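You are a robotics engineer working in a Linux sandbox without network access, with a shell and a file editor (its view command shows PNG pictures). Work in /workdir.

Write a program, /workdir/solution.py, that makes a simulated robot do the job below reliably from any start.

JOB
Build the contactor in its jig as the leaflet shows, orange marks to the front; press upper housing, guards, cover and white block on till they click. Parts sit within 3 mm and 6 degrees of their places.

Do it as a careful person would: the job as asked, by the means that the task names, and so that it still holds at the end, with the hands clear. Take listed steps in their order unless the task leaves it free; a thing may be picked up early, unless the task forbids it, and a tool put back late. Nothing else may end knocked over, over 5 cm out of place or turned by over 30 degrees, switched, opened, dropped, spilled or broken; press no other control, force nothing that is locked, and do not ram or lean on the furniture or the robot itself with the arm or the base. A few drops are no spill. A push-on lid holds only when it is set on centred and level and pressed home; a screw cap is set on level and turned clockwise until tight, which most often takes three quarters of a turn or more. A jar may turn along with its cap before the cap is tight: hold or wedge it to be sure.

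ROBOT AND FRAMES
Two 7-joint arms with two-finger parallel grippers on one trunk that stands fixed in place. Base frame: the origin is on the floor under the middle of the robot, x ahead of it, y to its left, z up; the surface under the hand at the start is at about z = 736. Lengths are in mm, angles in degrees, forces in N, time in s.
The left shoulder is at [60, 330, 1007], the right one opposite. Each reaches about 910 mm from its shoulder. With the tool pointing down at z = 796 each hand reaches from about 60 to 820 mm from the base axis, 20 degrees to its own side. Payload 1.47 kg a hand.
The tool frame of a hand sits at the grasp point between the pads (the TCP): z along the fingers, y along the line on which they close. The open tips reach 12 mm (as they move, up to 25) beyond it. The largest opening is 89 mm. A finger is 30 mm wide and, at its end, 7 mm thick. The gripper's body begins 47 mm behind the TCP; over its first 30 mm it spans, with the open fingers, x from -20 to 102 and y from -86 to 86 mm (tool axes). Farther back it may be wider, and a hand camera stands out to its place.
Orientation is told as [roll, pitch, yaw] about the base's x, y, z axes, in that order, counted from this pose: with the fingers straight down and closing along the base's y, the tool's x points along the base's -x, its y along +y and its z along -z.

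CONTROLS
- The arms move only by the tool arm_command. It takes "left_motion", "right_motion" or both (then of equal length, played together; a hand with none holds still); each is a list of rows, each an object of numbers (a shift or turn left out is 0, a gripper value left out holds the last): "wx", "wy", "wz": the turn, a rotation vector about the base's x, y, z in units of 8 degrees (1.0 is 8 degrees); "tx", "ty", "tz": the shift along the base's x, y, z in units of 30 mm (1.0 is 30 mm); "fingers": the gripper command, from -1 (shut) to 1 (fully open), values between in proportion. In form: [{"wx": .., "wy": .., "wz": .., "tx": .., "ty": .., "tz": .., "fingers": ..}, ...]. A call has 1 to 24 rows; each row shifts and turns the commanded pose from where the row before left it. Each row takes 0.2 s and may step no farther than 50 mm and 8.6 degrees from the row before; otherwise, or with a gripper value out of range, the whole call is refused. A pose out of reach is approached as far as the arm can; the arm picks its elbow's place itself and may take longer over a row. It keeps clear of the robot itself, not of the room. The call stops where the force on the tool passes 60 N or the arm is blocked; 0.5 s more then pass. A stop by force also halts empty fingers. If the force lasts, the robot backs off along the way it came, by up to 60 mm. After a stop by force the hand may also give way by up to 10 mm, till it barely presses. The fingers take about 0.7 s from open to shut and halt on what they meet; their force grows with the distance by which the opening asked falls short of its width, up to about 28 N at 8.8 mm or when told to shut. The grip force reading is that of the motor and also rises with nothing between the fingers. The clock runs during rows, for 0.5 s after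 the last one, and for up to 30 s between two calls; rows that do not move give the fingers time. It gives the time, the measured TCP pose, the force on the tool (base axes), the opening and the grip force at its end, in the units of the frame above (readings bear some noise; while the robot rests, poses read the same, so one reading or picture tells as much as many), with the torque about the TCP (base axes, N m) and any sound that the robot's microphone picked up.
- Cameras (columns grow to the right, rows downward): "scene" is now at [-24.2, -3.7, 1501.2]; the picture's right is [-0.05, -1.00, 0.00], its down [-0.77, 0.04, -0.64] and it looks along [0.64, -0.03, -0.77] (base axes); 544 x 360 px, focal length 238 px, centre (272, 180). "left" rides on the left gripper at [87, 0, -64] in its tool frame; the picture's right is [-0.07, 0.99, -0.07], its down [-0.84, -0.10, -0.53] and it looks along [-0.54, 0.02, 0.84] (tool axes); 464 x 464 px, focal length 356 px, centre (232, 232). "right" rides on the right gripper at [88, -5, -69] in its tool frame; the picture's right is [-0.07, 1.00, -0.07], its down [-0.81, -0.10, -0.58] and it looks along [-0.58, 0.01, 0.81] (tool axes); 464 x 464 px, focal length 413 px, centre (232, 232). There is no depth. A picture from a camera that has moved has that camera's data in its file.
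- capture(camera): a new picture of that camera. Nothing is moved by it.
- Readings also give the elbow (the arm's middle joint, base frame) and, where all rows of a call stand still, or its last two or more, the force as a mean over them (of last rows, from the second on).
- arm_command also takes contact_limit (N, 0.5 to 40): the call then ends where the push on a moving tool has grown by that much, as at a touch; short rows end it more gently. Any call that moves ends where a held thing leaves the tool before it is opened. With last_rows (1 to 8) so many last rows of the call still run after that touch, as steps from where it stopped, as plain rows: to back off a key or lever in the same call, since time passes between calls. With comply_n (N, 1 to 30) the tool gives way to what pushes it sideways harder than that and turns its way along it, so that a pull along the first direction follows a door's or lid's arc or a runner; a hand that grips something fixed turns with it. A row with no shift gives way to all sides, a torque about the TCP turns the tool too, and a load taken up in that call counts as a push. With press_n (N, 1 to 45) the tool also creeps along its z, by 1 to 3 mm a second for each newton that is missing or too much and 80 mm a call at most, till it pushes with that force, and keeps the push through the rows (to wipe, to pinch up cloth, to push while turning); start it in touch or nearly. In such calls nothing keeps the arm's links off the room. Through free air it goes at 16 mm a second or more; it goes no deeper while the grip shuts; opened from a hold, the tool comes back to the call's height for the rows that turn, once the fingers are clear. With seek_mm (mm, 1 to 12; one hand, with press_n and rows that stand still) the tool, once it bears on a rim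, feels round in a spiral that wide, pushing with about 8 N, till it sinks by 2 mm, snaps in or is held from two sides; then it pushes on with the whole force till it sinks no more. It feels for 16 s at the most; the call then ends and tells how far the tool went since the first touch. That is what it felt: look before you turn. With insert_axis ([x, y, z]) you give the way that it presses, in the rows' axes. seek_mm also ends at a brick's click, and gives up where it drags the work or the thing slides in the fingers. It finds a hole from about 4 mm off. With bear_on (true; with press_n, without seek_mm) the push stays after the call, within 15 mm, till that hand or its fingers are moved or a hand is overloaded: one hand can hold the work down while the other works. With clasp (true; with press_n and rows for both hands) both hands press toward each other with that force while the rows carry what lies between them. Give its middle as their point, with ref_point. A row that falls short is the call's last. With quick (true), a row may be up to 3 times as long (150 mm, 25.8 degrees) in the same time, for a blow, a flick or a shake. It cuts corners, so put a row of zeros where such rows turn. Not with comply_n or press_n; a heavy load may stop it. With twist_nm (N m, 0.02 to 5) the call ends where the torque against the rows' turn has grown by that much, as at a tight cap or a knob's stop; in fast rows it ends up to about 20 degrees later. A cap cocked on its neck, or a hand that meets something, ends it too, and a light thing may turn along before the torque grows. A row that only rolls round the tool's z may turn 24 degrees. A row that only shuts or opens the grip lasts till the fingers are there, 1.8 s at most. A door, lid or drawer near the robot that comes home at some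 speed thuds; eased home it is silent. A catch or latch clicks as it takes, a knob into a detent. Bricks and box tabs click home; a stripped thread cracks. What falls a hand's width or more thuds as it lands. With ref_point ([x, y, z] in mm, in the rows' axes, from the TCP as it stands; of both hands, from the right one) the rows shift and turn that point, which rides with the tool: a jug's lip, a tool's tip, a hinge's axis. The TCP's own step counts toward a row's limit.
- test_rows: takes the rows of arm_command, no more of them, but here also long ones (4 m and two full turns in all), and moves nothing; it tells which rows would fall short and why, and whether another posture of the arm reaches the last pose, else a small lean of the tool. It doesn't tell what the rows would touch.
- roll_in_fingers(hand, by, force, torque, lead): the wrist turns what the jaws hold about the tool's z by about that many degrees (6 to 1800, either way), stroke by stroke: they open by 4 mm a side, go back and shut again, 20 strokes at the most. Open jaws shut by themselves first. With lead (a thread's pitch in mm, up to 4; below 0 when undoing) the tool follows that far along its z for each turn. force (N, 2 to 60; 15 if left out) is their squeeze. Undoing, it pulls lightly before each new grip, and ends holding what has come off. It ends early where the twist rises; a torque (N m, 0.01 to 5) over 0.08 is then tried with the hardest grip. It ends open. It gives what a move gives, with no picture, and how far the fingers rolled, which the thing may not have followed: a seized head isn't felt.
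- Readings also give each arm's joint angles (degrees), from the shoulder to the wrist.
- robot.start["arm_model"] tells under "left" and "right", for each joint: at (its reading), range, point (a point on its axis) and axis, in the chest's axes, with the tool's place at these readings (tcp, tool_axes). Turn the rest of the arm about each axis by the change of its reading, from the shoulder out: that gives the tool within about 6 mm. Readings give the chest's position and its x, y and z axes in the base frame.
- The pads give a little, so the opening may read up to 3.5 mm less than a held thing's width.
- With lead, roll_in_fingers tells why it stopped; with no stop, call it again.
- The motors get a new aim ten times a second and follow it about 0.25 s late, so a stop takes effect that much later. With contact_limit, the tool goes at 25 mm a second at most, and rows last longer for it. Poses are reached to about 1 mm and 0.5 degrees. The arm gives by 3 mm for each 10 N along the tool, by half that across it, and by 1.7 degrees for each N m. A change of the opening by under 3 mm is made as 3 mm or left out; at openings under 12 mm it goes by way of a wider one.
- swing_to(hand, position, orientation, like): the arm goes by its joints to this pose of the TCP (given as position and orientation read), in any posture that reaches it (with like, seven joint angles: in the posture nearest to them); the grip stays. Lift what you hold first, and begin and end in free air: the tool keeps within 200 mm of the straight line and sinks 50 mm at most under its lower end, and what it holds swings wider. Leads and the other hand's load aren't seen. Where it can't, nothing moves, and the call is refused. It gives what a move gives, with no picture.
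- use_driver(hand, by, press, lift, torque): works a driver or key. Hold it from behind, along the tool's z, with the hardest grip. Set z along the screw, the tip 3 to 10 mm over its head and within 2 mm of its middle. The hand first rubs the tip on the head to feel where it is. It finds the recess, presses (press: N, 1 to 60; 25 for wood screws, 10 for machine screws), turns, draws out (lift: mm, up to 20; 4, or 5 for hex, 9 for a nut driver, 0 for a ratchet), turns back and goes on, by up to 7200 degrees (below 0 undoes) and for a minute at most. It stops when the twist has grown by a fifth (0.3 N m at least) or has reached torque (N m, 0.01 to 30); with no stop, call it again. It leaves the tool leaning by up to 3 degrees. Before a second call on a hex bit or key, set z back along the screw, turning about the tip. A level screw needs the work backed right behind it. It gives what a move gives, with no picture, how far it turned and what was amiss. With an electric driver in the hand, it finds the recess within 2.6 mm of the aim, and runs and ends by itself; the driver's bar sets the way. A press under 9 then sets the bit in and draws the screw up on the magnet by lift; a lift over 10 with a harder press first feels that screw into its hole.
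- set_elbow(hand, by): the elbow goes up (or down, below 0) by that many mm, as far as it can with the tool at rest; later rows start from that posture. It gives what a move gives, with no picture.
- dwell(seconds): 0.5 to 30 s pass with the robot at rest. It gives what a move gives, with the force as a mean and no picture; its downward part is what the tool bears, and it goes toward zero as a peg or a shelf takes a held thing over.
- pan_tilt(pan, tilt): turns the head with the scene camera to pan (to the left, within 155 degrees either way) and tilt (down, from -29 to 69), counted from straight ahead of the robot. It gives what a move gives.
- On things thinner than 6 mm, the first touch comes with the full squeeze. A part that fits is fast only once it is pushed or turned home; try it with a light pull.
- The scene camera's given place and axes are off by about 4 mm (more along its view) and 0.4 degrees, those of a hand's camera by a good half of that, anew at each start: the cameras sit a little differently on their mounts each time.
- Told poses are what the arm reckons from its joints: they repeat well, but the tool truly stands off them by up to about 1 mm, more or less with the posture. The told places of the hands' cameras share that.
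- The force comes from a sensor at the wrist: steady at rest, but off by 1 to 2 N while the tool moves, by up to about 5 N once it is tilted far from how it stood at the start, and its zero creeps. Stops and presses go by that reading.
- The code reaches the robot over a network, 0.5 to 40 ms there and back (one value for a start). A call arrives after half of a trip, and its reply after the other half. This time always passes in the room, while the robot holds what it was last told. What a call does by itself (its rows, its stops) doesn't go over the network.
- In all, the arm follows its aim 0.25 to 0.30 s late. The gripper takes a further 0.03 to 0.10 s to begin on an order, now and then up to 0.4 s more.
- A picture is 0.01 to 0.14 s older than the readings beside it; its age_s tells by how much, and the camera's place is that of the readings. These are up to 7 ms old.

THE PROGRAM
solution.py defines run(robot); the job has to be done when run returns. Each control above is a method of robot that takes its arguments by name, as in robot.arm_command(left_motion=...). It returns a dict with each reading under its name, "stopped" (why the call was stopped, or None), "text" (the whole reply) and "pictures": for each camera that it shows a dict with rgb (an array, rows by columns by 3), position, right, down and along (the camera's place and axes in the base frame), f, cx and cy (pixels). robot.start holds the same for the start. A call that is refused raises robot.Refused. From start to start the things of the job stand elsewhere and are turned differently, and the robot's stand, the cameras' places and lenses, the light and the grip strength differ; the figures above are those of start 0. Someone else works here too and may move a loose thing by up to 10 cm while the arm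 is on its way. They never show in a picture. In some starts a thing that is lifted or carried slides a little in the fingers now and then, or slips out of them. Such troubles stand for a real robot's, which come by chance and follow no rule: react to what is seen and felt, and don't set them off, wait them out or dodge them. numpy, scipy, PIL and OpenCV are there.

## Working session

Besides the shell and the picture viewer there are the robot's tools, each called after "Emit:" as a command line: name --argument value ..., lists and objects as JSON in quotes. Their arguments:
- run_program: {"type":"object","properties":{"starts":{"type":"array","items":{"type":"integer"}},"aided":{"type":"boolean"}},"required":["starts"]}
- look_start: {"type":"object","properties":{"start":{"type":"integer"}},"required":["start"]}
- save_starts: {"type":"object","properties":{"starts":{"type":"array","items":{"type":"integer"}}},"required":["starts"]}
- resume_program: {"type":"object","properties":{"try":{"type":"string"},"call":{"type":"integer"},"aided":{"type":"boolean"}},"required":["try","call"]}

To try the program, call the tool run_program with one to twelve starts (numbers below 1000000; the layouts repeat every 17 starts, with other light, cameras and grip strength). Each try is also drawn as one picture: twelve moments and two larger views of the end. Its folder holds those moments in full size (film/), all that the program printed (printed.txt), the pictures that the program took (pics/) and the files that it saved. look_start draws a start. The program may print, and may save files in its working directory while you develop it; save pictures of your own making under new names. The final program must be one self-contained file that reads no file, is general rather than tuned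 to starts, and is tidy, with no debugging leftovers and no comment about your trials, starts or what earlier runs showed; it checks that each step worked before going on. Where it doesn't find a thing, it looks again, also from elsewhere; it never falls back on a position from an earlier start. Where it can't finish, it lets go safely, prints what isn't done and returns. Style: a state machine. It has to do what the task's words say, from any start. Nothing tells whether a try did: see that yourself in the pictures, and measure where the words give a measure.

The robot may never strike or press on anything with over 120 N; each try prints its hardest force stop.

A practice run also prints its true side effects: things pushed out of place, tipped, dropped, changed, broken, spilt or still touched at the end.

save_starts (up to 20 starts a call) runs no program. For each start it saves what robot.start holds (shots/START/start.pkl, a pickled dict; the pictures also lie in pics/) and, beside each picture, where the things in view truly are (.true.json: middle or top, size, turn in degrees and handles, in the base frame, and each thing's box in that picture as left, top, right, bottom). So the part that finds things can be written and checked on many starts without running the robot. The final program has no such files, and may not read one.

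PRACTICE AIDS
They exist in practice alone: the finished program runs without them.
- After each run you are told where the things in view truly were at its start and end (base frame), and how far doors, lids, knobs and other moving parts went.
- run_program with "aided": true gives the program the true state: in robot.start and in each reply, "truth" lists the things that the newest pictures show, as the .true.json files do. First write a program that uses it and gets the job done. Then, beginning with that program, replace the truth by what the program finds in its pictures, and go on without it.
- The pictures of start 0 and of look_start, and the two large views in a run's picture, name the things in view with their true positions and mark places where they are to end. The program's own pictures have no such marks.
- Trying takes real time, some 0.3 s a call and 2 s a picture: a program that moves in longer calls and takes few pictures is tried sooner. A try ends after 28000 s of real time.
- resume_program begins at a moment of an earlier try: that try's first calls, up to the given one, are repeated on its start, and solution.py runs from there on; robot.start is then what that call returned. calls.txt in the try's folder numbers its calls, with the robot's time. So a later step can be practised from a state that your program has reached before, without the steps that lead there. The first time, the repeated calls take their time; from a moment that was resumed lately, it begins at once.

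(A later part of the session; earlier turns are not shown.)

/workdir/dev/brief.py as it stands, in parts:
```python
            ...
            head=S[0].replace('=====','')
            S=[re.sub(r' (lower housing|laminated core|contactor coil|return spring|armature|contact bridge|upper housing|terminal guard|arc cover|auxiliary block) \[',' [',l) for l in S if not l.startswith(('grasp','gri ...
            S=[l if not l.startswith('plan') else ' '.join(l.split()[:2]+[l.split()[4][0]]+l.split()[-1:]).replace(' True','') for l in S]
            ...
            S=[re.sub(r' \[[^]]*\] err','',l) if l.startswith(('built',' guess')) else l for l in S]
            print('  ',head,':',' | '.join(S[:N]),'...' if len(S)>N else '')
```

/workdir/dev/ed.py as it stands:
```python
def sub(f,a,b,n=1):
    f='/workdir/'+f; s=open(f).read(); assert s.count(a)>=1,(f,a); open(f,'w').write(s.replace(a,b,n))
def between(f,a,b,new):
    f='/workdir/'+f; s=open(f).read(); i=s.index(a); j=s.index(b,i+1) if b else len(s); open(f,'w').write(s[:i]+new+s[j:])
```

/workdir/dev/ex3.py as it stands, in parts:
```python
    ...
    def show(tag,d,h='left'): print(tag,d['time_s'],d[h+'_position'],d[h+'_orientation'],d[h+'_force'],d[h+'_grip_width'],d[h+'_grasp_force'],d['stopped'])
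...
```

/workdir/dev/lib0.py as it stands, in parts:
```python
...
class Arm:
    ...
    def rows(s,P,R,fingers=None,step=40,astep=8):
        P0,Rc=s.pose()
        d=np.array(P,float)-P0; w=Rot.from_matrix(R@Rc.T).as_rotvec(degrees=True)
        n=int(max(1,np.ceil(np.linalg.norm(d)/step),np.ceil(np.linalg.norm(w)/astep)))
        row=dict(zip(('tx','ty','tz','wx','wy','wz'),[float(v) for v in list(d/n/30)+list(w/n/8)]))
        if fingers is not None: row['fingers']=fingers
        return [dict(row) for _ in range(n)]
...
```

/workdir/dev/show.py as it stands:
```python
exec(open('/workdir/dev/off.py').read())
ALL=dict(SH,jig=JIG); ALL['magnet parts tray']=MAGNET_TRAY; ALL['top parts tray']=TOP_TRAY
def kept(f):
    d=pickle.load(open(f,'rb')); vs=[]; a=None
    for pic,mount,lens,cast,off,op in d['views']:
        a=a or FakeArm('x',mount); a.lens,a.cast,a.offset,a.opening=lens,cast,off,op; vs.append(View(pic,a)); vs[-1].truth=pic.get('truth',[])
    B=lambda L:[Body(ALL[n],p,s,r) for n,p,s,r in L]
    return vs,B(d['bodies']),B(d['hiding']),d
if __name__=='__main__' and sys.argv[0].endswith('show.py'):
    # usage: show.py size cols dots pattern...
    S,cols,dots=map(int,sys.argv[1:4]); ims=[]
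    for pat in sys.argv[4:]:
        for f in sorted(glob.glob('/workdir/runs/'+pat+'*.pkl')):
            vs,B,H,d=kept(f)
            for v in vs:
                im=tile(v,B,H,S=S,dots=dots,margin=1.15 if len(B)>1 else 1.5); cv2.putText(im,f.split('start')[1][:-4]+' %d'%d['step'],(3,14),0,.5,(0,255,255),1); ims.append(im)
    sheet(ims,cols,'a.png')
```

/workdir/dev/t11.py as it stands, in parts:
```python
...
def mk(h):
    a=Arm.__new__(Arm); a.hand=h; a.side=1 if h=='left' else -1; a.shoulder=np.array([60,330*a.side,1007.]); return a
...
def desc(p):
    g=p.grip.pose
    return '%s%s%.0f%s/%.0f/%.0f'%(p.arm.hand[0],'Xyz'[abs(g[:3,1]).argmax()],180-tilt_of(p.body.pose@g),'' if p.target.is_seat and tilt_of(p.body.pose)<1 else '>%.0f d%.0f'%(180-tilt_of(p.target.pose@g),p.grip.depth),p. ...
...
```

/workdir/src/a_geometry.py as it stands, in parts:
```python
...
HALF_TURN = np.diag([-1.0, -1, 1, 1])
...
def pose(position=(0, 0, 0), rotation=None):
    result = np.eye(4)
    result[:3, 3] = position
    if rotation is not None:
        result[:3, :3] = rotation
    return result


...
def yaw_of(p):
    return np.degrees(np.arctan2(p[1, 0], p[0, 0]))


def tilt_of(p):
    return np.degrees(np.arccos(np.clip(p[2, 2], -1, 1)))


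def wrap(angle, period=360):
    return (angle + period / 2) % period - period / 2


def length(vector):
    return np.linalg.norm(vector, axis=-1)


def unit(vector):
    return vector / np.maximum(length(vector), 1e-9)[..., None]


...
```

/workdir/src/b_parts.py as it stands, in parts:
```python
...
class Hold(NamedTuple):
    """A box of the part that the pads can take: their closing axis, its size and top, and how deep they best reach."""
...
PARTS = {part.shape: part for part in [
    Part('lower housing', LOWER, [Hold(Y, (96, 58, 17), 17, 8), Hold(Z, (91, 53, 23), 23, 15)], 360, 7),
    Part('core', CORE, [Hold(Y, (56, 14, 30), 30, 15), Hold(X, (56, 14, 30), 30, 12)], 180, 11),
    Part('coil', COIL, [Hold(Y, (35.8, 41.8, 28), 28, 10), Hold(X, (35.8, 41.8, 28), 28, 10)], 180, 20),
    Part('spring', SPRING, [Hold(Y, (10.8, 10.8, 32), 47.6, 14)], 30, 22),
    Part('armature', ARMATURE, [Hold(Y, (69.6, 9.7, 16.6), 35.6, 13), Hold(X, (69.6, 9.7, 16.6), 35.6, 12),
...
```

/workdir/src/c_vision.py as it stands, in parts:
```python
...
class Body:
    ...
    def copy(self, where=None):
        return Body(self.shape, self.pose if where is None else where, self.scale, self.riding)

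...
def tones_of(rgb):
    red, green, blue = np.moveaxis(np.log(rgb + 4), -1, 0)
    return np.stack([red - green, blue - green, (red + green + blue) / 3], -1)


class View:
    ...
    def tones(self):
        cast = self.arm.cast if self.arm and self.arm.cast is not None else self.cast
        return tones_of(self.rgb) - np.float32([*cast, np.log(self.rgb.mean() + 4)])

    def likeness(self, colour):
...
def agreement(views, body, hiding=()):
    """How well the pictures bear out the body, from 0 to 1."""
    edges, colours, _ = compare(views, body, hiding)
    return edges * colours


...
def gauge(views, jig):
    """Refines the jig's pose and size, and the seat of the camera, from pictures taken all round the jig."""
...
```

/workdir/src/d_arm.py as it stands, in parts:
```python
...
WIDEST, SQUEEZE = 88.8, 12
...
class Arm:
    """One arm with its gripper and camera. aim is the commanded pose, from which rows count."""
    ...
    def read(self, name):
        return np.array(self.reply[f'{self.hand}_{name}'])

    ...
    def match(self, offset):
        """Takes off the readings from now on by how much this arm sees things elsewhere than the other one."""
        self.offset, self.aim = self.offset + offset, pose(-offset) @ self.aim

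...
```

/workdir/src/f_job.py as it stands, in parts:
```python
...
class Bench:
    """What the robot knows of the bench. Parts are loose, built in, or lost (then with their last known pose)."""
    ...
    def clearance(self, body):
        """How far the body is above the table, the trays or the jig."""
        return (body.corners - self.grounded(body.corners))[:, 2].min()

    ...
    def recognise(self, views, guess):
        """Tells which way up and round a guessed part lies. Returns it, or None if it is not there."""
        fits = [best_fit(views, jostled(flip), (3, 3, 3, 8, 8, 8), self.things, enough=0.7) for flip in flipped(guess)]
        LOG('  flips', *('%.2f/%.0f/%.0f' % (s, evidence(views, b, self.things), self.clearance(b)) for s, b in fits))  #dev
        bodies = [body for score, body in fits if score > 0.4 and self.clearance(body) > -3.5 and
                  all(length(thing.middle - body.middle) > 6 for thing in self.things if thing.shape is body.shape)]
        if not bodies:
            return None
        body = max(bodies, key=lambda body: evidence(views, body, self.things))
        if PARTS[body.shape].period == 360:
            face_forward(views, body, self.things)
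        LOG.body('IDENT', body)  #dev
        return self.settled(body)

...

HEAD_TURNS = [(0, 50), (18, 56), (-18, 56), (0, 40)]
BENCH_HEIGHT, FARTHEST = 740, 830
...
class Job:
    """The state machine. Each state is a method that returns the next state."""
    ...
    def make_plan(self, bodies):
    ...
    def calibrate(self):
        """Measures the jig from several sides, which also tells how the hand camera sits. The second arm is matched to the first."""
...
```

View /workdir/view/a.png

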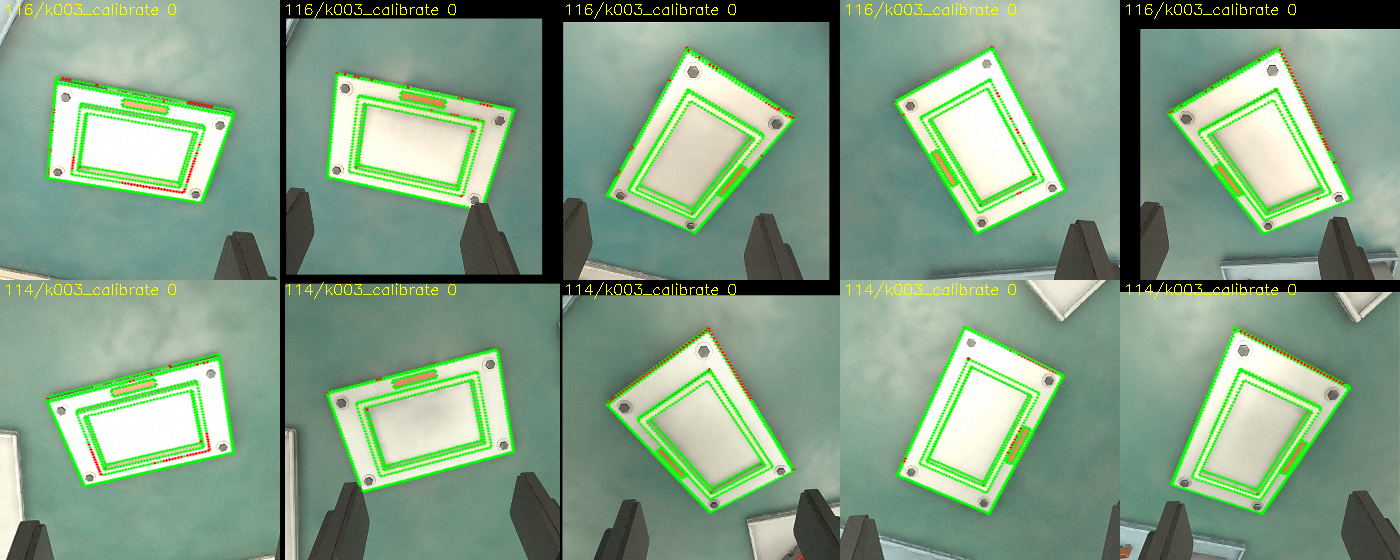

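```bash
cd /workdir && python - <<'E'
exec(open('/workdir/dev/ed.py').read())
f='src/c_vision.py'
sub(f,"""        return tones_of(self.rgb) - np.float32([*cast, np.log(self.rgb.mean() + 4)])
""","""        tones = tones_of(self.rgb) - np.float32([*cast, np.log(self.rgb.mean() + 4)])
        overexposed = (self.rgb.max(2) > 249) & (self.rgb.min(2) > 215)
        tones[overexposed, :2] = 0
        return tones
""")
E
cat > dev/t23.py <<'E'
exec(open('/workdir/dev/show.py').read())
def one(f):
    vs,(j,),H,d=kept(f); old=j.copy(); vs[0].arm.lens=np.eye(4); j.scale=.97; t0=time.time(); rng=np.random.default_rng(len(f)+int(f.split('start')[1].split('/')[0]))
    j.pose=pose(rng.uniform(-1,1,3)*(6,6,10))@j.pose@HALF_TURN
    gauge(vs,j)
    return '%.2f/%.1f'%(agreement(vs,j),length((j.pose-old.pose)[:3,3]))
if __name__=='__main__':
    from multiprocessing import Pool
    print(*Pool(2).map(one,sorted(glob.glob('runs/01[23]*/k*calibrate.pkl'))))
E
python dev/t23.py
cat > dev/t24.py <<'E'
# replays recognise() on kept ident views
exec(open('/workdir/dev/show.py').read()); exec(open('/workdir/dev/t11.py').read().split('\n',1)[1])
N={v:k for k,v in ALL.items()}
class L:
    o=[]
    def __call__(s,*a): s.o.append(' '.join(map(str,a)).strip())
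    def body(s,*a): pass
LOG=L()
def bench_of(H,d):
    b=Bench(); b.jig=H[0]; b.scale=b.jig.scale; b.trays=H[1:3]; n=d['step']; b.loose=H[3:len(H)-n]; b.built=H[len(H)-n:]; return b
def err(vs,b):
    T=[x for v in vs for x in v.truth if x['name']==N[b.shape]]
    if not T: return 'no truth'
    t=min(T,key=lambda t:length(b.middle-t['centre'])); return '%s yaw %.0f tilt %.0f/%.0f'%((b.middle-t['centre']).round(1),wrap(yaw_of(b.pose)-t['yaw'],PARTS[b.shape].period),tilt_of(b.pose),t['tilt'])
def one(f):
    vs,(g,),H,d=kept(f); b=bench_of(H,d); LOG.o=[]; t0=time.time()
    if 'guess' in d: g.pose=d['guess']
    r=b.recognise(vs,g); s=f.split('start')[1][:-10]+' '+PARTS[g.shape].name[:6]+' '+LOG.o[0][6:]+' '+(err(vs,r) if r else 'NONE '+err(vs,g))
    if r and len(sys.argv)>2:
        k=Job.__new__(Job); k.arms=[mk('left'),mk('right')]; k.bench=b; b.loose.append(r)
        try: k.make_plan([r]); s+=' '+desc(k.plan)
        except Stuck: s+=' STUCK'
    return s+' %.0fs'%(time.time()-t0)
if __name__=='__main__' and sys.argv[0].endswith('t24.py'):
    from multiprocessing import Pool
    print(*Pool(2).map(one,sorted(glob.glob('runs/'+sys.argv[1]+'/k*ident.pkl'))),sep='\n')
E
python dev/t24.py '013*' plan
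```

```text
0.90/0.0 0.92/0.0 0.91/0.0 0.91/0.0 0.87/0.0 0.91/0.0 0.89/0.0 0.91/0.0 0.93/0.0 0.91/0.0 0.91/0.0 0.92/0.0 0.92/0.0 0.90/0.0 0.94/0.0 0.93/0.0 0.92/0.0 0.92/0.0 0.90/8.6 0.90/0.0 0.92/0.0 0.91/0.0 0.91/0.0 0.91/0.0 0.90/0.0 0.91/0.0 0.92/0.0 0.92/0.0 0.91/0.0
103/k008 lower  0.90/631/-0 0.88/265/-7 0.84/233/-7 0.88/617/-0 [0.2 0.6 1.1] yaw 0 tilt 0/0 ly0/0/0 1s
103/k020 coil 0.61/263/0 0.60/213/1 [ 1.  -0.1  0.6] yaw -0 tilt 0/0 ly0/0/0 3s
105/k009 lower  0.83/546/-1 0.89/237/-9 0.83/211/-9 0.87/560/-1 [-0.1 -0.4  0.9] yaw -0 tilt 0/0 ry0/0/0 1s
105/k015 lower  0.85/556/-1 0.77/171/-9 0.83/189/-9 0.81/503/-1 [0.3 0.6 0.9] yaw -0 tilt 0/0 ry0/2/1 2s
106/k009 lower  0.79/502/-0 0.85/249/-7 0.77/207/-7 0.84/556/-0 [-0.8  0.4  0.7] yaw -0 tilt 0/0 ly0/0/0 1s
106/k015 lower  0.46/67/-1 0.75/300/-0 0.86/366/-0 0.41/33/1 [-0.1  0.4  0.6] yaw 110 tilt 90/90 ly35>55 d8/2/4 8s
110/k012 core 0.80/387/-0 0.53/102/-1 [-0.6  0.8 -0.2] yaw 0 tilt 0/0 rX0/5/0 9s
110/k016 core 0.80/385/0 0.53/100/-1 [-0.6  0.9 -0.2] yaw 0 tilt 0/0 rX0/5/0 8s
110/k062 guard 0.85/304/0 0.87/467/0 [-0.5 -0.1 -0.6] yaw -0 tilt 0/0 lX0/0/0 1s
113/k008 lower  0.19/-31/4 0.08/-51/-3 0.08/-45/-3 0.15/-53/4 NONE [-92.  613.9  12.9] yaw -147 tilt 158/0 7s
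118/k020 spring 0.77/154/-3 0.75/137/-3 [0.6 0.6 0.8] yaw -0 tilt 90/90 ry0>0 d9/2/20 14s
```

```bash
cd /workdir && cat > dev/sab.py <<'E'


# deliberate drops, to practise the recovery
_cmd = Arm.command
LOG.armed = False; LOG.done = set(); LOG.rng = None
def _sabotage(when, goal=None):
    job = LOG.job; k = len(job.bench.built)
    if LOG.rng is None:
        LOG.rng = np.random.default_rng(int(abs(job.bench.jig.pose[0, 3]) * 1000)); LOG.which = set(LOG.rng.choice(SAB_STEPS, SAB_N, replace=False))
    if k in LOG.which and k not in LOG.done:
        LOG.done.add(k); LOG.armed = True
LOG.sabotage = _sabotage
def _command(arm, rows, **options):
    if not LOG.armed: return _cmd(arm, rows, **options)
    LOG.armed = False; r = LOG.rng; w = LOG.job.plan.grip.width
    k = int(r.uniform(*SAB_SHARE) * (len(rows) - 2)); f = lambda o: {'fingers': float(np.clip(2 * o / WIDEST - 1, -1, 1))}
    tilt = []
    if r.random() < SAB_TILT:
        ax = unit(r.normal(size=2)); tilt = [{'wx': ax[0], 'wy': ax[1], 'tz': 0.2}] * 4
    _cmd(arm, rows[:min(k, 14)] + tilt + [row | f(w + 25) for row in rows[k:k + 2]] + [f(w + 25)] * 2)
    if tilt: _cmd(arm, [{'wx': -ax[0], 'wy': -ax[1]}] * 4)
    _cmd(arm, [{'tz': 0.7}] + [f(w - 12)] * 2)
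    LOG('SABOTAGE', k, len(rows), bool(tilt))
    return 'the held thing left the tool'
Arm.command = _command
SAB_STEPS, SAB_N, SAB_SHARE, SAB_TILT = [1, 2, 3, 4, 5, 7, 8, 10, 11, 12, 13], 5, (0, 0.6), 0.6
E
python - <<'E'
exec(open('/workdir/dev/ed.py').read())
sub('src/f_job.py',"self.clearance(body) > -3.5","self.clearance(body) > -5")
sub('src/b_parts.py',"[Hold(Y, (10.8, 10.8, 32), 47.6, 14)]","[Hold(Y, (10.8, 10.8, 32), 47.6, 14), Hold(Z, (10.8, 10.8, 47.6), 47.6, 9)]")
sub('src/f_job.py',"HEAD_TURNS = [(0, 50), (18, 56), (-18, 56), (0, 40)]","HEAD_TURNS = [(0, 50), (0, 58), (12, 50), (-12, 50), (0, 42)]")
sub('dev/brief.py',"'seated'))]","'seated',' flips',' lower','close 0.5','close 0.6','close 0.7','close 0.8','close 0.9','hover 0.4','hover 0.5','hover 0.6','hover 0.7','hover 0.8','hover 0.9','align 0.6','align 0.7','align 0.8','align 0.9'))]")
sub('dev/brief.py',"            print('  ',head","""            S=[l for i,l in enumerate(S) if not (l.startswith('plan') and i+1<len(S) and S[i+1].startswith('plan'))]
            S=[l[:10] if re.match('built 0.[6-9]',l) else l for l in S]
            S=[re.sub(r'-?\\d\\d+\\.\\d+|-?[1-9]\\.\\d+|(?<![a-zT] )-?0\\.\\d*',lambda m:'%d'%round(float(m.group())),l).strip() for l in S]
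            print('  ',head""")
E
./build.sh dev/sab.py
```

```text
1721 solution.py
```

Emit:
run_program --starts '[119,124,125,130,132,135]' --aided true

```text
start 119: the program ran to its end; ended at 2456 s after 1463 calls; force stops 0; side effects: none; picture: runs/014_start119/film.png
truly, at the start (base frame, mm): lower housing middle [660.0, 318.0, 752.0], turned 77.0 degrees; laminated core middle [559.0, 378.0, 754.0], turned 132.0 degrees; contactor coil middle [574.0, 312.0, 753.0], turned -26.0 degrees; return spring middle [531.0, 275.0, 763.0], turned -123.0 degrees; return spring middle [545.0, 233.0, 763.0], turned -85.0 degrees; armature middle [675.0, 203.0, 758.0], turned -68.0 degrees; contact bridge middle [523.0, -205.0, 746.0], turned 86.0 degrees; contact bridge middle [541.0, -247.0, 746.0], turned 39.0 degrees; contact bridge middle [559.0, -300.0, 746.0], turned -117.0 degrees; upper housing middle [667.0, -189.0, 766.0], turned 109.0 degrees; terminal guard middle [604.0, -370.0, 750.0], turned 153.0 degrees; terminal guard middle [644.0, -321.0, 750.0], turned -2.0 degrees; arc cover middle [700.0, -285.0, 758.0], turned 161.0 degrees; auxiliary block middle [572.0, -223.0, 751.0], turned 123.0 degrees; top parts tray middle [631.0, -259.0, 740.0], turned -63.0 degrees; magnet parts tray middle [615.0, 286.0, 743.0], turned -101.0 degrees
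truly, at the end (base frame, mm): lower housing middle [637.0, 12.0, 757.0], turned -81.0 degrees; contactor coil middle [638.0, 12.0, 772.0], turned -81.0 degrees; return spring middle [644.0, -23.0, 772.0], turned 61.0 degrees; armature middle [638.0, 12.0, 801.0], turned -81.0 degrees; upper housing middle [637.0, 12.0, 788.0], turned -81.0 degrees; terminal guard middle [645.0, -187.0, 750.0], turned -150.0 degrees; terminal guard middle [614.0, 8.0, 820.0], turned 99.0 degrees; arc cover middle [707.0, -282.0, 758.0], turned 160.0 degrees; auxiliary block middle [577.0, -221.0, 751.0], turned 122.0 degrees
The job cannot go on: the guard does not go in
Not built in: guard, cover, white block

start 124: the program ran to its end; ended at 571 s after 219 calls; force stops 0; side effects: none; picture: runs/014_start124/film.png
truly, at the start (base frame, mm): lower housing middle [540.0, -313.0, 759.0], turned 95.0 degrees; laminated core middle [632.0, -367.0, 761.0], turned 101.0 degrees; contactor coil middle [616.0, -290.0, 760.0], turned -151.0 degrees; return spring middle [656.0, -253.0, 769.0], turned 110.0 degrees; return spring middle [632.0, -187.0, 769.0], turned -62.0 degrees; armature middle [540.0, -212.0, 765.0], turned 143.0 degrees; contact bridge middle [538.0, 356.0, 754.0], turned -94.0 degrees; contact bridge middle [560.0, 303.0, 754.0], turned 49.0 degrees; contact bridge middle [552.0, 256.0, 754.0], turned 133.0 degrees; upper housing middle [689.0, 278.0, 773.0], turned 80.0 degrees; terminal guard middle [530.0, 185.0, 758.0], turned -44.0 degrees; terminal guard middle [599.0, 181.0, 758.0], turned 107.0 degrees; arc cover middle [671.0, 168.0, 765.0], turned 160.0 degrees; auxiliary block middle [619.0, 318.0, 759.0], turned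 54.0 degrees; top parts tray middle [612.0, 256.0, 748.0], turned -100.0 degrees; magnet parts tray middle [586.0, -282.0, 751.0], turned 88.0 degrees
truly, at the end (base frame, mm): lower housing middle [624.0, -45.0, 764.0], turned -95.0 degrees; contactor coil middle [624.0, -44.0, 779.0], turned 85.0 degrees; armature middle [540.0, -212.0, 765.0], turned 143.0 degrees; contact bridge middle [538.0, 356.0, 754.0], turned -94.0 degrees; contact bridge middle [560.0, 303.0, 754.0], turned 49.0 degrees; contact bridge middle [552.0, 256.0, 754.0], turned 133.0 degrees; upper housing middle [689.0, 278.0, 773.0], turned 80.0 degrees; terminal guard middle [530.0, 185.0, 758.0], turned -44.0 degrees; terminal guard middle [599.0, 181.0, 758.0], turned 107.0 degrees; arc cover middle [671.0, 168.0, 765.0], turned 160.0 degrees; auxiliary block middle [619.0, 318.0, 759.0], turned 54.0 degrees
The job cannot go on: the spring cannot be gripped where it lies
Not built in: spring, armature, upper housing, contact bridge, contact bridge, contact bridge, guard, guard, cover, white block

start 125: the program ran to its end; ended at 1516 s after 688 calls; force stops 0; side effects: none; picture: runs/014_start125/film.png
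truly, at the start (base frame, mm): lower housing middle [401.0, -280.0, 763.0], turned 70.0 degrees; laminated core middle [520.0, -345.0, 765.0], turned -90.0 degrees; contactor coil middle [529.0, -281.0, 764.0], turned 102.0 degrees; return spring middle [562.0, -248.0, 774.0], turned -51.0 degrees; return spring middle [565.0, -217.0, 774.0], turned 74.0 degrees; armature middle [471.0, -171.0, 770.0], turned 19.0 degrees; contact bridge middle [566.0, 96.0, 757.0], turned 140.0 degrees; contact bridge middle [597.0, 115.0, 757.0], turned -150.0 degrees; contact bridge middle [587.0, 182.0, 757.0], turned -138.0 degrees; upper housing middle [483.0, 194.0, 777.0], turned -123.0 degrees; terminal guard middle [641.0, 243.0, 762.0], turned 18.0 degrees; terminal guard middle [606.0, 256.0, 762.0], turned 24.0 degrees; arc cover middle [520.0, 295.0, 769.0], turned -127.0 degrees; auxiliary block middle [554.0, 148.0, 762.0], turned 83.0 degrees; magnet parts tray middle [495.0, -259.0, 754.0], turned 55.0 degrees; top parts tray middle [552.0, 204.0, 752.0], turned 63.0 degrees
truly, at the end (base frame, mm): lower housing middle [586.0, -45.0, 769.0], turned -97.0 degrees; armature middle [585.0, -45.0, 813.0], turned -97.0 degrees; upper housing middle [586.0, -45.0, 800.0], turned -97.0 degrees; terminal guard middle [562.0, -42.0, 832.0], turned -97.0 degrees; terminal guard middle [597.0, 238.0, 755.0], turned 180.0 degrees; arc cover middle [520.0, 295.0, 769.0], turned -127.0 degrees; auxiliary block middle [554.0, 148.0, 762.0], turned 83.0 degrees
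The job cannot go on: the guard does not go in
Not built in: guard, cover, white block

start 130: the program ran to its end; ended at 756 s after 407 calls; force stops 0; side effects: none; picture: runs/014_start130/film.png
truly, at the start (base frame, mm): lower housing middle [599.0, -277.0, 761.0], turned -81.0 degrees; laminated core middle [704.0, -320.0, 764.0], turned 126.0 degrees; contactor coil middle [681.0, -247.0, 763.0], turned 98.0 degrees; return spring middle [689.0, -205.0, 772.0], turned -154.0 degrees; return spring middle [674.0, -158.0, 772.0], turned -116.0 degrees; armature middle [563.0, -195.0, 768.0], turned -135.0 degrees; contact bridge middle [689.0, 231.0, 756.0], turned -54.0 degrees; contact bridge middle [648.0, 297.0, 756.0], turned -4.0 degrees; contact bridge middle [657.0, 351.0, 756.0], turned -170.0 degrees; upper housing middle [540.0, 253.0, 775.0], turned -79.0 degrees; terminal guard middle [589.0, 413.0, 761.0], turned -65.0 degrees; terminal guard middle [573.0, 377.0, 761.0], turned -51.0 degrees; arc cover middle [493.0, 348.0, 767.0], turned -49.0 degrees; auxiliary block middle [605.0, 284.0, 761.0], turned -116.0 degrees; magnet parts tray middle [639.0, -238.0, 754.0], turned 95.0 degrees; top parts tray middle [582.0, 315.0, 751.0], turned 115.0 degrees
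truly, at the end (base frame, mm): lower housing middle [643.0, 35.0, 767.0], turned -79.0 degrees; armature middle [644.0, 35.0, 808.0], turned -79.0 degrees; contact bridge middle [648.0, 13.0, 823.0], turned -80.0 degrees; contact bridge middle [640.0, 57.0, 823.0], turned -79.0 degrees; contact bridge middle [644.0, 34.0, 823.0], turned -79.0 degrees; upper housing middle [643.0, 35.0, 796.0], turned -79.0 degrees; terminal guard middle [621.0, 30.0, 826.0], turned -79.0 degrees; terminal guard middle [535.0, 391.0, 754.0], turned 12.0 degrees; arc cover middle [492.0, 348.0, 767.0], turned -50.0 degrees; auxiliary block middle [605.0, 283.0, 761.0], turned -116.0 degrees; top parts tray middle [582.0, 315.0, 751.0], turned 115.0 degrees
The job cannot go on: the guard cannot be gripped where it lies
Not built in: guard, cover, white block

start 132: the program ran to its end; ended at 1070 s after 514 calls; force stops 0; side effects: none; picture: runs/014_start132/film.png
truly, at the start (base frame, mm): lower housing middle [608.0, -267.0, 757.0], turned 68.0 degrees; laminated core middle [689.0, -323.0, 760.0], turned 154.0 degrees; contactor coil middle [698.0, -276.0, 759.0], turned -44.0 degrees; armature middle [626.0, -188.0, 764.0], turned 150.0 degrees; contact bridge middle [655.0, 149.0, 753.0], turned 156.0 degrees; contact bridge middle [664.0, 195.0, 753.0], turned 122.0 degrees; contact bridge middle [663.0, 242.0, 753.0], turned 135.0 degrees; upper housing middle [546.0, 168.0, 772.0], turned -53.0 degrees; terminal guard middle [641.0, 320.0, 757.0], turned 40.0 degrees; terminal guard middle [579.0, 300.0, 757.0], turned -85.0 degrees; arc cover middle [510.0, 279.0, 764.0], turned -54.0 degrees; auxiliary block middle [612.0, 214.0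, 757.0], turned 137.0 degrees; top parts tray middle [587.0, 249.0, 747.0], turned 102.0 degrees
truly, at the end (base frame, mm): lower housing middle [676.0, 26.0, 763.0], turned -80.0 degrees; armature middle [676.0, 26.0, 805.0], turned 100.0 degrees; contact bridge middle [680.0, 3.0, 820.0], turned 100.0 degrees; contact bridge middle [672.0, 47.0, 820.0], turned 100.0 degrees; contact bridge middle [676.0, 25.0, 820.0], turned 100.0 degrees; upper housing middle [676.0, 26.0, 793.0], turned -80.0 degrees; terminal guard middle [653.0, 22.0, 824.0], turned 100.0 degrees; terminal guard middle [698.0, 30.0, 824.0], turned 100.0 degrees; arc cover middle [605.0, 488.0, 760.0], turned -74.0 degrees; auxiliary block middle [618.0, 221.0, 757.0], turned 131.0 degrees
The job cannot go on: the cover cannot be gripped where it lies
Not built in: cover, white block

start 135: the program ran to its end; ended at 803 s after 319 calls; force stops 0; side effects: none; picture: runs/014_start135/film.png
truly, at the start (base frame, mm): lower housing middle [562.0, -234.0, 759.0], turned 105.0 degrees; laminated core middle [487.0, -162.0, 761.0], turned 146.0 degrees; contactor coil middle [454.0, -254.0, 760.0], turned 105.0 degrees; return spring middle [417.0, -267.0, 770.0], turned -58.0 degrees; return spring middle [419.0, -350.0, 770.0], turned -157.0 degrees; armature middle [524.0, -340.0, 765.0], turned -58.0 degrees; contact bridge middle [543.0, 418.0, 753.0], turned 162.0 degrees; contact bridge middle [531.0, 369.0, 753.0], turned -58.0 degrees; contact bridge middle [501.0, 338.0, 753.0], turned -126.0 degrees; upper housing middle [652.0, 326.0, 773.0], turned 48.0 degrees; terminal guard middle [462.0, 271.0, 758.0], turned -120.0 degrees; terminal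 guard middle [533.0, 269.0, 758.0], turned 77.0 degrees; arc cover middle [589.0, 222.0, 765.0], turned -90.0 degrees; auxiliary block middle [575.0, 351.0, 758.0], turned -168.0 degrees; top parts tray middle [579.0, 298.0, 747.0], turned -118.0 degrees; magnet parts tray middle [506.0, -265.0, 750.0], turned -106.0 degrees
truly, at the end (base frame, mm): lower housing middle [550.0, -24.0, 765.0], turned -93.0 degrees; laminated core middle [551.0, -23.0, 771.0], turned -93.0 degrees; contactor coil middle [551.0, -23.0, 780.0], turned -93.0 degrees; armature middle [524.0, -340.0, 765.0], turned -58.0 degrees; upper housing middle [652.0, 326.0, 773.0], turned 48.0 degrees; terminal guard middle [462.0, 271.0, 758.0], turned -120.0 degrees; terminal guard middle [533.0, 269.0, 758.0], turned 77.0 degrees; arc cover middle [589.0, 222.0, 765.0], turned -90.0 degrees; auxiliary block middle [575.0, 351.0, 758.0], turned -168.0 degrees; top parts tray middle [579.0, 298.0, 747.0], turned -118.0 degrees
The job cannot go on: the spring cannot be gripped where it lies
Not built in: spring, armature, upper housing, contact bridge, contact bridge, contact bridge, guard, guard, cover, white block
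```

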